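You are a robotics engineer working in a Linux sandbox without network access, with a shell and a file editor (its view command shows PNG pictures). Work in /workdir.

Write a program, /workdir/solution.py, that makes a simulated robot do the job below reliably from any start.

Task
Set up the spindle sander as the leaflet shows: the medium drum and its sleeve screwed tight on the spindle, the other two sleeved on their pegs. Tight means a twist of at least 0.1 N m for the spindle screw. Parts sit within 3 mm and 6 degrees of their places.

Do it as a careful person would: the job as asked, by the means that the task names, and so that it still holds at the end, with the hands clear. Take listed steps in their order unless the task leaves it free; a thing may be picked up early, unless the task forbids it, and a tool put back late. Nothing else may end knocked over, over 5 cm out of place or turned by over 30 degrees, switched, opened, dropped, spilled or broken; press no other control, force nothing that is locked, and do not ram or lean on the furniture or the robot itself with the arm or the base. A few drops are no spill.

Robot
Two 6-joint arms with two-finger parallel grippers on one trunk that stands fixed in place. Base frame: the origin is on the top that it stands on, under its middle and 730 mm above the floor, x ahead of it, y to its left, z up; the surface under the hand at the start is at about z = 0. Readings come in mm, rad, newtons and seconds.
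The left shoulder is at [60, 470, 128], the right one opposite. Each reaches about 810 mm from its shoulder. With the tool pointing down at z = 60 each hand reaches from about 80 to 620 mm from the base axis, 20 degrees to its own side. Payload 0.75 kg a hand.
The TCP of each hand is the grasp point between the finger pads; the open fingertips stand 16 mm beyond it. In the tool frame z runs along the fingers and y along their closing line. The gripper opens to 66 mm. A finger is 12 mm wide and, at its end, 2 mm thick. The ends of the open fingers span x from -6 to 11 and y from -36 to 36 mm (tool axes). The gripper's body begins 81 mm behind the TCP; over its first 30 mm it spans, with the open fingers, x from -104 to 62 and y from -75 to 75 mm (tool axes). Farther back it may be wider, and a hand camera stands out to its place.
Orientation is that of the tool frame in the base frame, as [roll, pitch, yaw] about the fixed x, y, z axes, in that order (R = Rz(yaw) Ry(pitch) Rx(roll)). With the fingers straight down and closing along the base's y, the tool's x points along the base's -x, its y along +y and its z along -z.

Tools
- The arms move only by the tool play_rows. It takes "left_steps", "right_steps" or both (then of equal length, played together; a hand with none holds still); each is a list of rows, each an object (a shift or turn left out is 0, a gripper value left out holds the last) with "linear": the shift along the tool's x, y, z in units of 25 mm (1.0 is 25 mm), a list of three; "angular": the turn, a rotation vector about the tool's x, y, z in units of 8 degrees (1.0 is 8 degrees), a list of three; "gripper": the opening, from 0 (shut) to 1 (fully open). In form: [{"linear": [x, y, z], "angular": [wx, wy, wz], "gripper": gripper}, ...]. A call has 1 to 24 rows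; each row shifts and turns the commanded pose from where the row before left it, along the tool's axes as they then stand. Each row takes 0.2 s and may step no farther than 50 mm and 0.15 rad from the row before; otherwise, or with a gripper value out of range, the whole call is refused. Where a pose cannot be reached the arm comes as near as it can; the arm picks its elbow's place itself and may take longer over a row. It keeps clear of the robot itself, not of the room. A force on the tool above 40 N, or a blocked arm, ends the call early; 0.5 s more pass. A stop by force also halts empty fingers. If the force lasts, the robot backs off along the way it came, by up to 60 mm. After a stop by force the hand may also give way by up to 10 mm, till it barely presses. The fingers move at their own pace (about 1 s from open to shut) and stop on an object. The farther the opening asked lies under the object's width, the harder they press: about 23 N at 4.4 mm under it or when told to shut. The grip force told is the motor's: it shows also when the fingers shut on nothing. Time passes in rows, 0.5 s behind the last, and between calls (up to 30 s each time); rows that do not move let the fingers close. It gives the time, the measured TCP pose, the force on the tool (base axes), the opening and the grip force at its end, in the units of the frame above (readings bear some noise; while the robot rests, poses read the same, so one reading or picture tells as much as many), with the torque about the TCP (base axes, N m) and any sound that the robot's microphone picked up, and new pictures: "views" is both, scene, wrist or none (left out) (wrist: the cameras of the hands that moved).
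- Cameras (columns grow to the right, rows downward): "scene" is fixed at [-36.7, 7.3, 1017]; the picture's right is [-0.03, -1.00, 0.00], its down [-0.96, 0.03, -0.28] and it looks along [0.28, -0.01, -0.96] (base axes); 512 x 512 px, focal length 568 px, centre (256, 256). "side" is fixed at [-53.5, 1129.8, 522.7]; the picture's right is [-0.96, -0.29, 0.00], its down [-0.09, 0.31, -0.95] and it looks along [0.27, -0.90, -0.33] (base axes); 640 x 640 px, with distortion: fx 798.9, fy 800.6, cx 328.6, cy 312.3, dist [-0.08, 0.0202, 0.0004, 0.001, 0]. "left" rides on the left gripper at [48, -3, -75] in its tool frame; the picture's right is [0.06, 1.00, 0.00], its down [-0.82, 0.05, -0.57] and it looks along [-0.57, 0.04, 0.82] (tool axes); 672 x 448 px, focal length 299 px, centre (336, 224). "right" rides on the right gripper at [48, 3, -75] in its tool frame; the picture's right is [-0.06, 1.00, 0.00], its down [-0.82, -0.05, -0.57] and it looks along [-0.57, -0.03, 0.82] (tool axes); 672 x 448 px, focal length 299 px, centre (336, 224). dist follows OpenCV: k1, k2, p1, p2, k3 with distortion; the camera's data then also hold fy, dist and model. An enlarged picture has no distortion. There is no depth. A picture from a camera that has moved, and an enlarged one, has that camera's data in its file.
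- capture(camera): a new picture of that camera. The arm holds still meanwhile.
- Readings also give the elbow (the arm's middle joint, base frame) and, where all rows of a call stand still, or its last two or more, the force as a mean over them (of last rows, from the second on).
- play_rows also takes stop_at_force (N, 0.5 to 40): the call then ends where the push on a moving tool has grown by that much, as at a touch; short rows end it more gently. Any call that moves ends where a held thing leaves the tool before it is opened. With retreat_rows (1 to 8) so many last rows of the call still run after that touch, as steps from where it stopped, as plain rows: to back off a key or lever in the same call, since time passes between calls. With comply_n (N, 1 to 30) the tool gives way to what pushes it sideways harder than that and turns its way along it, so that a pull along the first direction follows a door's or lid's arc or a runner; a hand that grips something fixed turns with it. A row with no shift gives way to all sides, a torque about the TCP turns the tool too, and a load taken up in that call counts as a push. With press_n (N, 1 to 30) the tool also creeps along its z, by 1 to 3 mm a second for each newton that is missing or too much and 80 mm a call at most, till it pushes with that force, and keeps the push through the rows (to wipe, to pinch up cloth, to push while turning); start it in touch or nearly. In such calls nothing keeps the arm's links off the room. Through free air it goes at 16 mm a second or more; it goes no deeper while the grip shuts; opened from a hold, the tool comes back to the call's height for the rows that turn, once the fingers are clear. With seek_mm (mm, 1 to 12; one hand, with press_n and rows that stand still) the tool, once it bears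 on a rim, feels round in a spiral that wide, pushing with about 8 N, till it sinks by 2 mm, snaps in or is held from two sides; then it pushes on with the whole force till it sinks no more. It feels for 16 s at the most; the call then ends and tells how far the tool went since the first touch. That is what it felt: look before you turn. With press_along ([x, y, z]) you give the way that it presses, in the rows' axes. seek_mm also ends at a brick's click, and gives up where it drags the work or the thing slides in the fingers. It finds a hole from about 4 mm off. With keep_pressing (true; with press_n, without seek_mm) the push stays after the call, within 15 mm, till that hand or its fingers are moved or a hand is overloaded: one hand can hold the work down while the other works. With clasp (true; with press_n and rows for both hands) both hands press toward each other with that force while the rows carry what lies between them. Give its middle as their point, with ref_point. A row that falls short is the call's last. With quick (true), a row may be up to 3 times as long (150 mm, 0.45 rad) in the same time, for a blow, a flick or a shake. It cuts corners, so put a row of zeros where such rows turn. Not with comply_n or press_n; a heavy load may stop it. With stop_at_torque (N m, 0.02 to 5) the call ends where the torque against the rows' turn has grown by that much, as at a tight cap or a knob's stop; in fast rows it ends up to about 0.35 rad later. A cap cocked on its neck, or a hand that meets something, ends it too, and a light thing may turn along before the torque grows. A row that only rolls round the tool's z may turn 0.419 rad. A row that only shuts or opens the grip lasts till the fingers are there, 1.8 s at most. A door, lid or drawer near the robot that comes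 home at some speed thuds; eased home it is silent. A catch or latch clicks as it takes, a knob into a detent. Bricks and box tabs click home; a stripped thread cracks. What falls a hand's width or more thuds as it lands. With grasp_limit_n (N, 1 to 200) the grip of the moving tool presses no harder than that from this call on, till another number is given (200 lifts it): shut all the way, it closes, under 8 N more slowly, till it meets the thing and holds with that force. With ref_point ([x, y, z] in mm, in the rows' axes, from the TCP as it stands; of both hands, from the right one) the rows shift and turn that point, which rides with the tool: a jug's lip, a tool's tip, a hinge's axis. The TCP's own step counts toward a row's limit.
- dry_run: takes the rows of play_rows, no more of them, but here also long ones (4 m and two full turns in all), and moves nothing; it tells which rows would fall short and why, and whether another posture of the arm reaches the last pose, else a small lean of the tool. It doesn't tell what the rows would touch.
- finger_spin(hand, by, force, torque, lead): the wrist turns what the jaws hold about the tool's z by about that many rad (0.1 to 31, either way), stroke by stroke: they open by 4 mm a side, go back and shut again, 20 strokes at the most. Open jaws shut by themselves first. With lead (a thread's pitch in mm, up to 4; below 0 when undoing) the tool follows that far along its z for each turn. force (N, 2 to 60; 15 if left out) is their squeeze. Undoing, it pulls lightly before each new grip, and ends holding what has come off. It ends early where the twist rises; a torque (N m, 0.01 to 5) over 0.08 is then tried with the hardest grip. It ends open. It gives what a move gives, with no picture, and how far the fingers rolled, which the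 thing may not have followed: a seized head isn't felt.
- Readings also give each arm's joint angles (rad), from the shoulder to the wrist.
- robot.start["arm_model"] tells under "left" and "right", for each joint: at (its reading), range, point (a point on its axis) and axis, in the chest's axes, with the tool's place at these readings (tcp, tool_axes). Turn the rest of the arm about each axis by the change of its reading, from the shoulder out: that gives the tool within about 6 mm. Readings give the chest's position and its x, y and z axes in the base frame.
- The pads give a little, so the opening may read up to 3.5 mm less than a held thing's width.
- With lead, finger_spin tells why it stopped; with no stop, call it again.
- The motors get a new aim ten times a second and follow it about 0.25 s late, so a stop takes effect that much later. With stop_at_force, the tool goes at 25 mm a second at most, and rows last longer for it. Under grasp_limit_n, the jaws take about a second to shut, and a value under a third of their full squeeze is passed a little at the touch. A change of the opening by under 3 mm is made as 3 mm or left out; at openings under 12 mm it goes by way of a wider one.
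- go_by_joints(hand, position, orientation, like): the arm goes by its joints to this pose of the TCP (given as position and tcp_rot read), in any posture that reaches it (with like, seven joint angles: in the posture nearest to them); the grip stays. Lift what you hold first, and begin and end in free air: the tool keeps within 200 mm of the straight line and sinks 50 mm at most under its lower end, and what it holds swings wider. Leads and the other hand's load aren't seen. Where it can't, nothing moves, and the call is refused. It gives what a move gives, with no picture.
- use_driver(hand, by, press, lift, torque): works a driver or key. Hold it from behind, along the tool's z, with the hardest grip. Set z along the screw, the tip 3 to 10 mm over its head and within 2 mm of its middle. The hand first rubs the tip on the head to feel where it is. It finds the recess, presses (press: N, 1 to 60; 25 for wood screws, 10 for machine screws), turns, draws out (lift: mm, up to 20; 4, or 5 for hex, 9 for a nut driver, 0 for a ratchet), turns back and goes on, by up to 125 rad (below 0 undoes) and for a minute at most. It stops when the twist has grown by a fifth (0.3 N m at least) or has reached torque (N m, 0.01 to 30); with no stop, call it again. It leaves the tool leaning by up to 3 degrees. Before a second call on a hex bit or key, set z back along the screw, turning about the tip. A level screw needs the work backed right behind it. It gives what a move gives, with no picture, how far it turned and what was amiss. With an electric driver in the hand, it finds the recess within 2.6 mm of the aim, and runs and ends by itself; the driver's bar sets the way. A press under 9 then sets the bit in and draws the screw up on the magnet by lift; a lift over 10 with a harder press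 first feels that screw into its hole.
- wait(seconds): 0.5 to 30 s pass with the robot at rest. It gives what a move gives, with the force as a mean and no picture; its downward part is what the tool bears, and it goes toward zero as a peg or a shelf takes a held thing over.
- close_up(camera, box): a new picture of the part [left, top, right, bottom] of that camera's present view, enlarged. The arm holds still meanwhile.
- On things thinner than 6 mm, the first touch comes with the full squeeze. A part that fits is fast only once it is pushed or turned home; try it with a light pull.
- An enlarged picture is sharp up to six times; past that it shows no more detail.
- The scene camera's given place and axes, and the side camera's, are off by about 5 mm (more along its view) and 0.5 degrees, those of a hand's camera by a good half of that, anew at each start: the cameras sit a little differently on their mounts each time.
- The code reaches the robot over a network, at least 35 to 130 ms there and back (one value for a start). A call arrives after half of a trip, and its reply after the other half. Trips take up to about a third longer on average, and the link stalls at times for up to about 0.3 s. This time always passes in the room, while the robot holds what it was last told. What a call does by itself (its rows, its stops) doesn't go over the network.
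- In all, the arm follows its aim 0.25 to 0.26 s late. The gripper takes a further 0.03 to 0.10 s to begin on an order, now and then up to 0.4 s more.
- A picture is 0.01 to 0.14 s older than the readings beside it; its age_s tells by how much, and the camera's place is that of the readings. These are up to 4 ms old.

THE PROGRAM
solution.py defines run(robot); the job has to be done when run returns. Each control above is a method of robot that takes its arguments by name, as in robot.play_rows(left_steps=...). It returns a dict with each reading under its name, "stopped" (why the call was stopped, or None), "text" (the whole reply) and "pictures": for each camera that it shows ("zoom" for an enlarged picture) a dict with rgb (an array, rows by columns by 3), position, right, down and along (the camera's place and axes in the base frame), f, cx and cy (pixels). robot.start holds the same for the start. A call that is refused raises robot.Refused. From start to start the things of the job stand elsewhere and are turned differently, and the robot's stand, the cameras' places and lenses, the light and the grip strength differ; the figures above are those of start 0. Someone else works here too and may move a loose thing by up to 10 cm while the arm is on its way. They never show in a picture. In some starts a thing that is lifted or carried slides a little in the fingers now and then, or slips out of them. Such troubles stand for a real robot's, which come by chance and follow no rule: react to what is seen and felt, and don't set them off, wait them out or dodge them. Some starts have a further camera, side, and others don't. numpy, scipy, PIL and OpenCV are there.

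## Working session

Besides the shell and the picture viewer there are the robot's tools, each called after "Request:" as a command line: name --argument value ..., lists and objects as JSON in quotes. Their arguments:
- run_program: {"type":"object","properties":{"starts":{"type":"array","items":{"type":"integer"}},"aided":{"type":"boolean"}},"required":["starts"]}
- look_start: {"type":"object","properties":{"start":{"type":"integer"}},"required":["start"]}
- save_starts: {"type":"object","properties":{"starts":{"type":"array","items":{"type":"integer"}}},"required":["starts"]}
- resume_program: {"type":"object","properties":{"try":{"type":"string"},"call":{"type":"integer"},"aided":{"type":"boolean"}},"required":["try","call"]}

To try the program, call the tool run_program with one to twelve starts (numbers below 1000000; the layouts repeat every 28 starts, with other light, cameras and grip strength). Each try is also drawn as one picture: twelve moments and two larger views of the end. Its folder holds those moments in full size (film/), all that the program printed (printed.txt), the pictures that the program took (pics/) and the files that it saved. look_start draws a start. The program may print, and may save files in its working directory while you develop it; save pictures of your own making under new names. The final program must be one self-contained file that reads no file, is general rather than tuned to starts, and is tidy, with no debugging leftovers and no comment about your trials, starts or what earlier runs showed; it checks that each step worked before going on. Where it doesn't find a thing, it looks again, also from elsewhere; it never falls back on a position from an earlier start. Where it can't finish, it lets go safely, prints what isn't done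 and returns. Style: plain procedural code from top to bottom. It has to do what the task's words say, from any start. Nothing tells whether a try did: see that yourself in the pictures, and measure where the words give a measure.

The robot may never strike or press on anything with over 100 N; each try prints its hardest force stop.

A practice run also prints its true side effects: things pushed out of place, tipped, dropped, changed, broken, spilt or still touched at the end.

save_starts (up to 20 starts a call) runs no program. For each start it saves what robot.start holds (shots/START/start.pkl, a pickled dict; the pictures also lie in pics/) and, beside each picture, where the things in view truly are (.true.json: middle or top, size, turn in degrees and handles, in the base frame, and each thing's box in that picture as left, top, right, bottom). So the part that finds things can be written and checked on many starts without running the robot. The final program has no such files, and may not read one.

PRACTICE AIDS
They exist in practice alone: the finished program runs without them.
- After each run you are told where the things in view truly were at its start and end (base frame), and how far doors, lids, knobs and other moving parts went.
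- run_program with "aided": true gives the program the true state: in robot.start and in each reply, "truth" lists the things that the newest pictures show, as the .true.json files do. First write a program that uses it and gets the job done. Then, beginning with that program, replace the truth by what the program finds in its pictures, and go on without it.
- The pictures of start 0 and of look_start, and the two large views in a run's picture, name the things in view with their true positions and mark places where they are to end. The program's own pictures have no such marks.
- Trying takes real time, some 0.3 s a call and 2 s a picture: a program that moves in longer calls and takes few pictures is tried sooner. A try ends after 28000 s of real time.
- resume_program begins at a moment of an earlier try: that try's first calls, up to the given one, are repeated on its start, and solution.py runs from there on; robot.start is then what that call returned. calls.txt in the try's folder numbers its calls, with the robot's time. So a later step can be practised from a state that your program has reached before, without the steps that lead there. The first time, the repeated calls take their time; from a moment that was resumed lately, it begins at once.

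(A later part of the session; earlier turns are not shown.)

```bash
cd /workdir && sed -n 561,1120p solution.py
```

```text
def mask_fingers(pic, mount, opening):
    mask = np.zeros(pic.free.shape, np.uint8)
    for side in (-1, 1):
        c = project(pic, carry(invert(mount), finger_corners(opening, side)))
        below = c[4] + 8 * (c[4] - c[3])
        polygon = np.vstack([c, below, [side * 6000, below[1]], [side * 6000, c[0, 1]]])
        cv2.fillPoly(mask, [polygon.round().astype(np.int32)], 1)
    margin = 2 * int(2 + pic.f / 200) + 1
    pic.free &= cv2.dilate(mask, np.ones((margin, margin), np.uint8)) == 0


def nominal_mount(hand):
    s = SIDE[hand]
    u, _, v = np.linalg.svd(np.array([[0.0597 * s, 0.9982, 0], [-0.8167, 0.0488 * s, -0.575],
                                      [-0.574, 0.0343 * s, 0.818]]).T)
    return frame(u @ v, [47.5, -3.0 * s, -75.3])


# ---------------------------------------------------------------- moving an arm

def new_arm(robot, hand):
    """An arm's state. q and aim are joint angles as read and as commanded; offsets make q the true ones."""
    arm = Record(robot=robot, hand=hand, camera=as_picture(robot.start['pictures'][hand]), mount=nominal_mount(hand),
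                 offsets=np.zeros(6), trim=np.zeros(6), held=None, grasp=None, adrift=False)
    take_readings(arm, robot.start)
    arm.aim = arm.q.copy()
    return arm


def take_readings(arm, reply):
    arm.q = np.delete(reply[arm.hand + '_joint angles'], 2)
    arm.width = reply[arm.hand + '_grip_width']
    arm.force = np.array(reply[arm.hand + '_wrist_force'])
    arm.torque = np.array(reply[arm.hand + '_torque'])
    arm.stopped = reply.get('stopped')
    arm.heard = reply.get('text', '').partition('heard:')[2]


def tool_now(arm):
    return tool_of(arm.hand, arm.q + arm.offsets)


def tool_aimed(arm):
    """Where the tool would be if it had followed its last order."""
    return tool_of(arm.hand, arm.aim - arm.trim + arm.offsets)


def rows_between(a, b):
    """Rows that take the commanded pose from a to b within the limits of a row."""
    step = invert(a) @ b
    spin = turn_vector(step[:3, :3])
    count = int(max(np.linalg.norm(step[:3, 3]) / 49, np.linalg.norm(spin) / 0.148)) + 1
    return [{'linear': (turn(spin * i / count).T @ step[:3, 3] / count / 25).tolist(),
             'angular': (spin / count / DEG / 8).tolist()} for i in range(count)]


def follow(arm, path, opening=None, **options):
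    """Moves through a list of true joint vectors. Returns whether the move ran to its end."""
    rows = []
    for q in path:
        aim = q - arm.offsets + arm.trim
        rows += rows_between(tool_of(arm.hand, arm.aim), tool_of(arm.hand, aim))
        arm.aim = aim
    if opening is not None:
        rows[0]['gripper'] = float(np.clip(opening / FULL_OPENING, 0, 1))
    for first in range(0, len(rows), 24):
        take_readings(arm, arm.robot.play_rows(**{arm.hand + '_steps': rows[first:first + 24]}, **options))
        if arm.stopped:
            arm.aim, arm.adrift = arm.q.copy(), True
            return False
    return True


def eased(length, step):
    """Fractions of a way in steps of at most the given size, slower at both ends."""
    ramp = np.linspace(0, 1, int(1.35 * length / step) + 2)[1:]
    return ramp - 0.35 * np.sin(2 * np.pi * ramp) / (2 * np.pi)


def straight_path(hand, start, goal, step):
    spin, shift = turn_vector(start[:3, :3].T @ goal[:3, :3]), goal[:3, 3] - start[:3, 3]
    return [joints_of(hand, frame(start[:3, :3] @ turn(f * spin), start[:3, 3] + f * shift))
            for f in eased(max(np.linalg.norm(shift), 200 * np.linalg.norm(spin)), step)]


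def joint_path(corners, step):
    """Eased steps through the corners of a way in joint space."""
    corners = np.array(corners)
    marks = np.r_[0, np.cumsum(np.linalg.norm(np.diff(corners, axis=0) * JOINT_SWEEP, axis=1) + 1e-6)]
    return np.transpose([np.interp(eased(marks[-1], step) * marks[-1], marks, joint) for joint in corners.T])


def go_straight(arm, goal, step=20, **options):
    return follow(arm, straight_path(arm.hand, tool_aimed(arm), goal, step), **options)


def come_down(arm, goal, gain=0.7):
    """Reaches a pose in free air and learns how far the joints lag there. Returns whether it got there.

    Each joint arrives from beyond the play of its friction, and in the direction that it needs to go on
    downward. That makes the lag repeatable.
    """
    q, above = joints_of(arm.hand, goal), shifted(goal, 20 * UP)
    back = joints_of(arm.hand, above) - q
    back = np.where(np.abs(back) > 0.008, np.sign(back), np.sign(RUN_UP)) * np.clip(np.abs(back), np.abs(RUN_UP), 0.12)
    start = tool_aimed(arm)
    if np.linalg.norm(start[:3, 3] - goal[:3, 3]) > 36:
        path = straight_path(arm.hand, start, above, 18)
    else:
        path = [(arm.aim - arm.trim + arm.offsets + q + back) / 2]
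    path += [q + share * back for share in (1, 1, 0.85, 0.55, 0.25, 0.07, 0)]
    if joint_room(q) < -0.06 or not follow(arm, path):
        return False
    if np.abs(arm.aim - arm.q).max() > 0.12:
        arm.aim, arm.adrift = arm.q.copy(), True
        return False
    arm.trim = np.clip(arm.trim + gain * (arm.aim - arm.trim - arm.q), -0.06, 0.06)
    return True


def set_opening(arm, opening, **options):
    rows = [{'gripper': float(np.clip(opening / FULL_OPENING, 0, 1))}, {}]
    take_readings(arm, arm.robot.play_rows(**{arm.hand + '_steps': rows}, **options))


def settle(arm, aim):
    """Orders the arm by its joints to a pose close by in free air, so that its commanded pose is known again."""
    tool = tool_of(arm.hand, aim)
    angles = Rotation.from_matrix(tool[:3, :3]).as_euler('xyz')
    try:
        take_readings(arm, arm.robot.go_by_joints(hand=arm.hand, position=tool[:3, 3].tolist(),
                                                  orientation=angles.tolist(), like=np.insert(aim, 2, 0).tolist()))
    except arm.robot.Refused:
        aim = arm.q
    arm.aim, arm.adrift = aim.copy(), False


# ---------------------------------------------------------------- keeping clear

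def box(pose, low, high):
    low, high = np.array(low, float), np.array(high, float)
    return pose @ frame(origin=(low + high) / 2), (high - low) / 2, False


def slab(pose, half, low, high):
    return box(pose, (*np.negative(half), low), (*half, high))


def cylinder(pose, radius, low, high):
    return pose @ frame(origin=(0, 0, (low + high) / 2)), np.array([radius, radius, (high - low) / 2]), True


def seat_pose(sander, name, level=None):
    x, y, z = PARTS[name].seat
    return sander @ frame(origin=(x, y, z if level is None else level))


def sander_gap(board, sander):
    """How far the sander's foot is above the board where that bears it. It may hang tilted over the edge."""
    x, y, _ = carry(invert(board) @ sander, SANDER_WEIGHT)
    support = carry(board, [*np.clip([x, y], np.negative(BOARD_HALF), BOARD_HALF), 0])
    return SANDER_FOOT - carry(invert(sander), support)[2]


def stand_on(board):
    """The driver's pose in its block, with a patch facing the board's right end."""
    return board @ frame(about_z(-90 * DEG), np.add(TOOL_BLOCK, (BLOCK_TOP - SOCKET_DEPTH) * UP))


def middle_of(name, pose):
    return carry(pose, THINGS[name].h / 2 * UP)


def sander_solids(cell, foot=SANDER_FOOT):
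    """The sander from the level foot upward, with the parts that are on it."""
    sander = cell.sander
    return [slab(sander, TABLE_HALF, foot, 0), box(sander, (0, -PLATE_HALF, foot), (PLATE_END, PLATE_HALF, PLATE_TOP)),
            cylinder(sander, SPINDLE_RADIUS, 0, SPINDLE_TOP),
            *(cylinder(sander @ frame(origin=(*peg, 0)), SPINDLE_RADIUS, PLATE_TOP, PEG_TOP)
              for peg in (LARGE_PEG, SMALL_PEG)),
            *(cylinder(seat_pose(sander, name), PARTS[name].r, 0, PARTS[name].h) for name in cell.fitted)]


def fixed_solids(cell):
    """What else stands on the bench. A leaflet that was not seen is taken to stand all along the board."""
    leaflet, half = cell.leaflet, LEAFLET_HALF
    if leaflet is None:
        leaflet, half = cell.board @ frame(origin=(LEAFLET_FOOT, 0, -BOARD_TOP)), BOARD_HALF[1]
    driver = [] if cell.driver is None else [slab(cell.driver, DRIVER_HALF, NOSE_LOW, DRIVER.h + 2),
                                             cylinder(cell.driver, 2 * SHAFT_RADIUS, 0, NOSE_LOW)]
    return [slab(cell.stand, BLOCK_HALF[::-1], SOCKET_DEPTH - BLOCK_TOP, SOCKET_DEPTH), *driver,
            box(leaflet @ frame(about_y(LEAFLET_LEAN)), (0, -half, 0), (60, half, LEAFLET_HEIGHT)),
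            cylinder(np.eye(4), POLE_RADIUS, 0, POLE_TOP), cylinder(np.eye(4), POLE_RADIUS + 20, 0, FOOT_TOP),
            *(cylinder(frame(origin=SHOULDER[hand] * [1, 1, 0]), radius, 0, top) for hand in HANDS
              for radius, top in ((FOOT_RADIUS, FOOT_TOP), (TURRET_RADIUS, TURRET_TOP)))]


def solids_of(cell, arm=None, but=None):
    """Everything that an arm has to keep clear of, as boxes and cylinders, apart from the named part."""
    middle = frame(origin=cell.board[:3, 3])
    found = [slab(np.eye(4), (1500, 1500), -50, 0), slab(cell.board, BOARD_HALF, -50, 0),
             *sander_solids(cell, SANDER_FOOT - 50), *fixed_solids(cell),
             box(middle, (-900, -1500, -50), (900, RIGHT_WALL, 1500)),
             box(middle, (BACK_WALL, -900, -50), (900, 900, 1500))]
    found += [cylinder(cell.board @ frame(origin=(x, y, 0)), STAND_RADIUS, 0, top) for x, y, top in STANDS.values()]
    found += [cylinder(pose, PARTS[name].r + 3, 0, PARTS[name].h) for name, pose in cell.parts.items() if name != but]
    found += [cylinder(tool_now(other), 120, -350, 20) for other in cell.arms if arm and other is not arm]
    return Record(back=np.array([invert(pose) for pose, _, _ in found]), half=np.array([s[1] for s in found]),
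                  round=np.array([s[2] for s in found]), shunned=cell.shunned)


def distances(solids, points):
    """The distance of each point from each solid, below zero inside it."""
    local = np.abs(np.asarray(points) @ solids.back[:, :3, :3].transpose(0, 2, 1) + solids.back[:, None, :3, 3])
    local[solids.round, :, 0] = np.linalg.norm(local[solids.round, :, :2], axis=2)
    local[solids.round, :, 1] = 0
    beyond = local - solids.half[:, None]
    return np.linalg.norm(np.maximum(beyond, 0), axis=2) + np.minimum(beyond.max(2), 0)


def hand_shape(opening, held=None, grasp=None):
    """Points of the hand and of what it holds, in tool axes, each with the room that it needs."""
    points = [(x, side * (opening / 2 + y), FINGER_TIP[2] - back, min(back / 6, 6))
              for back, low, high, inner, outer in FINGER_SECTIONS
              for side in (-1, 1) for x in (low, high) for y in (inner, outer)]
    for low, high, counts in HAND_BLOCKS:
        grid = np.meshgrid(*[np.linspace(*span) for span in zip(low, high, counts)], [8])
        points += list(np.stack(grid, -1).reshape(-1, 4))
    if held:
        part = THINGS[held]
        rims = np.vstack([circle_edges([0, 0, z], part.r, 10)[:, :3] for z in (0, part.h / 2, part.h)])
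        points += list(np.c_[carry(grasp, rims), np.zeros(len(rims))])
    return np.array(points)


def room_to(solids, hand, q, shape):
    """The room left between each solid and each point of an arm that stands at these true joint angles."""
    tool = tool_of(hand, q)
    links = np.linspace(carry(tool, [0, 0, -HAND_LENGTH]), elbow_of(hand, q), 6)
    return distances(solids, np.vstack([carry(tool, shape[:, :3]), links])) - np.r_[shape[:, 3], [LINK_RADIUS] * 6]


def clearance(solids, hand, q, shape):
    return room_to(solids, hand, q, shape).min()


def detours(hand, q):
    """Joint angles above a pose: its own, with the tool lifted, and with the arm swung up about its shoulder."""
    lifted = [joints_of(hand, shifted(tool_of(hand, q), height * UP)) for height in (50, 110, 180)]
    swung = [q + [0, -angle, 0, 0, angle * np.cos(q[3]), 0] for angle in (0.11, 0.22, 0.33, 0.44)]
    others = np.clip(lifted + swung, np.minimum(q, JOINT_LOW), np.maximum(q, JOINT_HIGH))
    return [q] + [p for p in others if np.abs(p - q).max() < 1 and wrist_reach(p) > 110]


def least_spare(solids, hand, path, shape, ends, limit):
    """By how much a path keeps clear beyond what its ends allow. The count stops once it is under the limit."""
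    least = np.inf
    for q in path:
        needed = min(25, *(room - 2 + 0.1 * np.linalg.norm((q - end) * JOINT_SWEEP) for end, room in ends))
        least = min(least, clearance(solids, hand, q, shape) - needed)
        if least < limit:
            break
    return least


def free_way(solids, hand, first, last, shape):
    """The corners of the shortest way between two joint poses that keeps well clear, or else of the clearest."""
    ends = [(q, clearance(solids, hand, q, shape)) for q in (first, last)]
    ways = [np.array([first, a, (a + b) / 2 + [aside, 0, 0, 0, 0, 0], b, last])
            for a in detours(hand, first) for b in detours(hand, last) for aside in (0, -0.3, 0.3)]
    best, chosen = -np.inf, None
    for way in sorted(ways, key=lambda way: np.linalg.norm(np.diff(way, axis=0) * JOINT_SWEEP, axis=1).sum()):
        spare = least_spare(solids, hand, joint_path(way, 25), shape, ends, best)
        if spare > best:
            best, chosen = spare, way
        if spare >= 0:
            break
    return chosen


def travel(cell, arm, goal, opening=None):
    """Takes the tool through free air to a pose. Returns whether it got there."""
    if arm.adrift:
        settle(arm, arm.q)
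    shape = hand_shape(max(arm.width, opening or 0), arm.held, arm.grasp)
    way = free_way(solids_of(cell, arm, arm.held), arm.hand, arm.aim - arm.trim + arm.offsets,
                   joints_of(arm.hand, goal), shape)
    if not follow(arm, joint_path(way, 25 if arm.held else 38), opening):
        return False
    if np.abs(arm.aim - arm.q).max() > 0.09:
        settle(arm, arm.aim)
    return True


def park(cell, arm):
    goal = frame(pointing_down(0), SHOULDER[arm.hand] + PARKED)
    if np.linalg.norm(tool_now(arm)[:3, 3] - goal[:3, 3]) > 30:
        travel(cell, arm, goal, None if arm.held else FULL_OPENING)


# ---------------------------------------------------------------- looking through a hand's camera

def snap(arm, around=None, radius=0):
    """A picture from the hand's camera with the fingers masked, enlarged to a ball if one is given."""
    view = tool_now(arm) @ arm.mount
    size = np.array(arm.camera.free.shape[::-1])
    half = middle = size / 2
    if radius:
        around = carry(invert(view), around)
        half = half * np.clip(radius * arm.camera.f / around[2] / half[1], 1 / 5.5, 1)
        middle = np.clip(project(arm.camera, around), half, size - half)
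    corners = np.r_[middle - half, middle + half].round().astype(int).tolist()
    pic = as_picture(arm.robot.close_up(camera=arm.hand, box=corners)['pictures']['zoom'])
    pic.view, pic.bare = view, pic.free.copy()
    mask_fingers(pic, arm.mount, arm.width)
    return pic


def find_sander(cell, pic, expected, reach):
    """The sander's pose as a picture shows it, searched within reach pixels of the expected one, or None.

    If the outline fits poorly there, it is searched more widely and turned as well.
    """
    def outline(eye):
        return sander_edges(eye, cell.fitted, pic.held[0] if pic.held else '')

    guess, share = invert(pic.view) @ expected, 0
    if reach < 40:
        start = slide_outline(pic, [guess], outline, reach) if reach else guess
        pose, share, count = fit_outline(pic, start, outline, [5, 5, 5, 0.005, 0.005, 0.005])
    if share < 0.8:
        turns = [(0, 0, a * DEG) for a in (-7, -3.5, 0, 3.5, 7)]
        for scale in (1, 0.93, 1.07):
            start = slide_outline(pic, variants(guess, np.zeros(3), [scale], turns), outline, max(reach, 44))
            start = fit_outline(pic, start, outline, [20, 20, 20, 0.08, 0.08, 0.08], (12, 10, 8, 6))[0]
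            other = fit_outline(pic, start, outline, [5, 5, 5, 0.02, 0.02, 0.02])
            if share == 0 or other[1] > share + 0.06:
                pose, share, count = other
    return pic.view @ pose if share > 0.58 and count > 30 else None


def fit_mount(arm, pic):
    """How far the camera sits off its nominal mount, in six numbers, from the fingers' outline, or None."""
    bare = Record(**{**vars(pic), 'free': pic.bare, 'maps': None})
    edges, tip = finger_edges(arm.width), frame(origin=FINGER_TIP)
    edges[:, :3] -= FINGER_TIP
    guesses = variants(invert(nominal_mount(arm.hand)) @ tip, np.zeros(3), np.linspace(0.88, 1.12, 9))
    pose, share, _ = max((fit_outline(bare, slide_outline(bare, [guess], lambda eye: edges, 30), lambda eye: edges,
                                      [4, 4, 4, 0.008, 0.008, 0.008]) for guess in guesses), key=lambda found: found[1])
    step = invert(nominal_mount(arm.hand)) @ tip @ invert(pose)
    return np.r_[step[:3, 3], turn_vector(step[:3, :3])] if share > 0.75 else None


def camera_over(arm, place, heading, slant, height):
    """The tool's pose at which its camera looks at a place from that height, slanting toward the heading."""
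    axes = pointing_down(heading, slant - 35 * DEG)
    eye = place + height * np.array([-np.cos(heading) * np.tan(slant), -np.sin(heading) * np.tan(slant), 1])
    return frame(axes, eye - axes @ arm.mount[:3, 3])


def calibration_poses(cell, arm, count):
    """Tool poses that show the sander from well apart."""
    solids, shape, choices = solids_of(cell, arm), hand_shape(FULL_OPENING), []
    middle = carry(cell.sander, [30, 0, 0])
    for heading in heading_from(arm.hand, middle) + np.arange(-120, 121, 20) * DEG:
        for slant in np.array([12, 25, 38, 50, 58]) * DEG:
            q = joints_of(arm.hand, camera_over(arm, middle, heading, slant, 235))
            if joint_room(q) > 0.05 and clearance(solids, arm.hand, q, shape) > 40:
                choices.append((slant, q))
    steep = max(40 * DEG, min(slant for slant, _ in choices) + 10 * DEG)
    choices = [q for slant, q in choices if slant < steep]
    chosen = [min(choices, key=lambda q: abs(q[5]) + abs(q[3]))]
    while len(chosen) < count:
        chosen.append(max(choices, key=lambda q: min(np.linalg.norm((q - c) * [2, 2, 2, 2, 2, 1]) for c in chosen)))
    return [tool_of(arm.hand, q) for q in chosen[:1] + sorted(chosen[1:], key=lambda q: q[5])]


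def solve_calibration(cell, views, mounts, start):
    """The joint offsets, camera mounts and sander pose that best explain the views taken so far."""
    doubt = np.r_[OFFSET_DOUBT, MOUNT_DOUBT, OFFSET_DOUBT, MOUNT_DOUBT, SANDER_DOUBT]

    def apply(x):
        for arm, part in zip(cell.arms, (x * doubt)[:18].reshape(2, 9)):
            arm.offsets = part[:6]
            arm.mount = frame(turn(part[6:]), FINGER_TIP - turn(part[6:]) @ FINGER_TIP) @ mounts[arm.hand]
        cell.sander = start @ nudge((x * doubt)[18:])

    def residuals(x):
        apply(x)
        errors = [invert(cell.sander) @ tool_of(arm.hand, q + arm.offsets) @ arm.mount @ seen for arm, q, seen in views]
        gap = sander_gap(cell.board, shifted(cell.sander, (start - cell.sander)[:3, 3] * [1, 1, 0]))
        misses = [np.r_[error[:3, 3] / 0.8, turn_vector(error[:3, :3]) / 0.005] for error in errors]
        return np.concatenate([x, [gap / 1.5], *misses])

    found = least_squares(residuals, np.zeros(24), loss='soft_l1', f_scale=2, ftol=1e-4)
    apply(found.x)


def calibrate(cell):
    """Looks at the sander with each hand. Returns whether both saw it often enough."""
    views, mounts, start = [], {arm.hand: arm.mount for arm in cell.arms}, cell.sander
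    for arm in cell.arms[::-1]:
        steps, seen = [], 0
        for goal in calibration_poses(cell, arm, 5):
            travel(cell, arm, goal, FULL_OPENING)
            pic = snap(arm)
            steps += [step for step in [fit_mount(arm, pic)] if step is not None]
            sander = find_sander(cell, pic, cell.sander, 90 if seen < 2 else 44)
            if steps:
                mounts[arm.hand] = nominal_mount(arm.hand) @ nudge(np.median(steps, axis=0))
            if sander is not None:
                seen += 1
                views.append((arm, arm.q, invert(pic.view) @ sander))
                solve_calibration(cell, views, mounts, start)
        park(cell, arm)
        if seen < 2:
            return False
    shift = (cell.sander - start)[:3, 3] * [1, 1, 0]
    cell.scene_shift, cell.board = cell.scene_shift + shift, shifted(cell.board, shift)
    cell.stand = cell.driver = stand_on(cell.board)
    cell.leaflet = None if cell.leaflet is None else shifted(cell.leaflet, shift)
    cell.parts = {name: shifted(pose, shift) for name, pose in cell.parts.items()}
    return True


def fit_part(pic, name, guess, doubt, reach, width=None, lowest=-1):
    """A part's pose in the camera's frame and the share of its outline that fits, searched within reach mm.

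    With a width, the part is the one in the fingers, which squeeze a soft part out of round. Only the outline
    above the level lowest counts.
    """
    part, loose = PARTS[name], width is None
    pivot = UP * (part.h / 2 if loose else part.grip)
    oval = np.array([1, 1 if loose or part.h < 30 else min(1, (width + PAD_GIVE) / 2 / part.r), 1])

    def outline(eye):
        edges = part_edges(name, eye / oval + pivot)
        return edges[edges[:, 2] > lowest] * np.tile(oval, 2) - np.r_[pivot, 0, 0, 0]

    pose = guess @ frame(origin=pivot)
    depth = max(pose[2, 3], 40)
    turns = [np.zeros(3)] + [np.eye(3)[axis] * share * doubt[3 + axis] for axis in (0, 1)
                             for share in (-1, -0.5, 0.5, 1) if doubt[3 + axis] > 0.05]
    scales = 1 + np.linspace(-1, 1, 3) * min(reach, doubt[2], 6) / depth
    pose = slide_outline(pic, variants(pose, np.zeros(3), scales, turns), outline,
                         int(np.clip(reach * pic.f / depth, 4, 70)), loose)
    first = np.clip(1.5 * pic.f / depth, 4, 10)
    pose, share, _ = fit_outline(pic, pose, outline, doubt, (first, 0.7 * first, 0.5 * first, 2, 2), loose)
    for step in (0.03, 0.015):
        for start in variants(pose, np.zeros(3), 1 + np.array([-step, step]) * min(1, doubt[2] / 4)):
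            other, other_share, _ = fit_outline(pic, slide_outline(pic, [start], outline, 6, loose), outline, doubt,
                                                (3, 2, 2), loose)
            if other_share > share + 0.02:
                pose, share = other, other_share
    return pose @ frame(origin=-pivot), share


def match_part(pic, name, expected, reach):
    """A loose part's pose near the expected one and the share of its outline that fits there."""
    part, middle, slant, back = PARTS[name], middle_of(name, expected), abs(expected[2, 2]), invert(pic.view)
    tilts = [0.01, 0.01] if slant > UPRIGHT else [0.12, 0.1 if slant > 0.3 else 0.02]
    tries = [fit_part(pic, name, back @ expected, [*[reach / 2 + 2] * 3, *tilts, 0.001], reach)]
    if name == 'screw' and slant < 0.3:
        guesses = variants(expected, part.h / 2 * UP, turns=[(a * DEG, 0, 0) for a in range(-15, 16, 5)])
        start = slide_body(from_above(pic, middle, reach + 22, 0.5), name, guesses, 2 * reach)[0]
        tries.append(fit_part(pic, name, back @ start, [3, 3, 3, 0.05, 0.02, 0.001], 2))
    if slant > 0.3 and tries[0][1] < 0.72:
        size = 0.12 if part.h > 30 else 0.4
        leans = [(0, 0, 0)] + [about_z(heading) @ [size, 0, 0] for heading in HEADINGS[::3]]
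        pose, share = max((fit_part(pic, name, start, [3, 3, 3, 0.4 * size, 0.4 * size, 0.001], 5)
                           for start in variants(tries[0][0], part.h * UP, turns=leans)), key=lambda fit: fit[1])
        tries += [(pose, share)] * int(share > tries[0][1] + 0.12)
    fits = [(pic.view @ pose, share) for pose, share in tries]
    return max(fits, key=lambda fit: fit[1] - 0.015 * abs(middle_of(name, fit[0])[2] - middle[2]))


def find_part(arm, name, expected, reach, least=0.55):
    """A loose part's pose from a close look at where it is expected, or None."""
    pic = snap(arm, middle_of(name, expected), np.hypot(PARTS[name].r, PARTS[name].h / 2) + reach + 6)
    pose, share = match_part(pic, name, expected, reach)
    return pose if share > least else None


def shows_colour(pic, name, top):
    """Whether a fair share of a part's top face, given by its pose in the camera's frame, has the part's colour."""
    part = PARTS[name]
    usual, spread = np.float32(COLOURS[part.colour])
    pixels = project(pic, carry(top, circle_edges([0, 0, 0], (part.r + part.bore) / 2, 40)[:, :3]))
    tint = np.log(sample(pic.image, pixels[None])[0] + 3) @ TINT + COLOURS['steel'][0]
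    off_colour = np.linalg.norm(((tint - usual) / (spread + 0.1))[:, 1:], axis=1)
    return part.colour in ('steel', 'black') or np.mean(off_colour < 2) > 0.2


def top_outline(name):
    """A part's upper outline about the middle of its top, less what its post hides."""
    part = PARTS[name]
    post = {'washer': SPINDLE_RADIUS, 'throat ring': PARTS['medium sleeve'].r}.get(name)

    def outline(eye):
        edges = part_edges(name, eye + part.h * UP)
        edges = edges[edges[:, 2] > (SHANK_LENGTH if name == 'screw' else part.h) - 4]
        if post:
            edges = edges[~behind_cylinder(edges[:, :3], eye + part.h * UP, post + 1, 0, SPINDLE_TOP - HOLE_FLOOR)]
        return edges - np.r_[part.h * UP, 0, 0, 0]

    return outline


def match_on_post(pic, name, seat):
    """The pose on its post at which a part best fits a picture, or None. Its seat is favoured."""
    part, outline, back = PARTS[name], top_outline(name), invert(pic.view)
    tries, height = [], 0
    while height < part.entry - part.seat[2] + 8:
        top = back @ seat @ frame(origin=(part.h + height) * UP)
        depth = max(top[2, 3], 60)
        top = slide_outline(pic, [top], outline, int((2 + 0.05 * height) * pic.f / depth) + 2)
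        top, share, _ = fit_outline(pic, top, outline, [1, 1, 2, 0.02, 0.02, 0.001], (4, 3, 2))
        raised = abs((invert(back @ seat) @ top)[2, 3] - part.h) > SEATED
        tries.append((share - 0.1 * raised, share, top))
        height += depth / 40
    _, share, top = max(tries, key=lambda fit: fit[0])
    clear = share > (0.45 if name == 'washer' else 0.55) and shows_colour(pic, name, top)
    return pic.view @ top @ frame(origin=-part.h * UP) if clear else None


def find_on_post(cell, arm, name):
    """A part's pose on its spindle or peg as the hand's camera shows it from above, and its height over its seat."""
    sander = find_sander(cell, snap(arm), cell.sander, 24)
    if sander is None:
        return None, np.inf
    seat = seat_pose(sander, name)
    pose = match_on_post(snap(arm, carry(seat, (PARTS[name].h + 5) * UP), PARTS[name].r + 18), name, seat)
    return pose, np.inf if pose is None else (invert(seat) @ pose)[2, 3]


def measure_grasp(arm):
    """Measures from a close look how the held part sits in the fingers. Returns whether it was seen there."""
    name, part = arm.held, PARTS[arm.held]
    guess, cocked = invert(arm.mount) @ arm.grasp, 0.18 if name == 'screw' else 0.01
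    pic = snap(arm, carry(tool_now(arm) @ arm.grasp, 0.6 * part.h * UP), np.hypot(part.r, part.h / 2) + 8)
    pose, share = fit_part(pic, name, guess, [1.5, 0.4, 1.5, cocked, 0.015, 0.001], 3, arm.width)
    if share < 0.8:
        swivels = range(-60, 61, 20) if name == 'screw' and share < 0.7 else [0]
        starts = variants(guess, part.grip * UP, turns=[(0, angle * DEG, 0) for angle in swivels])
        starts += [guess @ frame(origin=slide * UP) for slide in (-7, -4, -2, 2, 4) if part.h > 30]
        other = max((fit_part(pic, name, start, [5, 0.4, 5, cocked + 0.02, 0.2, 0.001], 14, arm.width)
                     for start in starts), key=lambda found: found[1])
        if other[1] > share + 0.1:
            pose, share = other
    if share > 0.45:
        arm.grasp = arm.mount @ pose
    return share > 0.45


def grasp_unchanged(arm, pic):
    """Whether a picture shows the held part where it was measured."""
    known = invert(arm.mount) @ arm.grasp
    pose, share = fit_part(pic, arm.held, known, [1, 0.4, 1, 0.01, 0.03, 0.001], 3, arm.width)
    ends = [[0, 0, 0], [0, 0, PARTS[arm.held].h]]
    moved = np.abs(project(pic, carry(pose, ends)) - project(pic, carry(known, ends))).max()
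```

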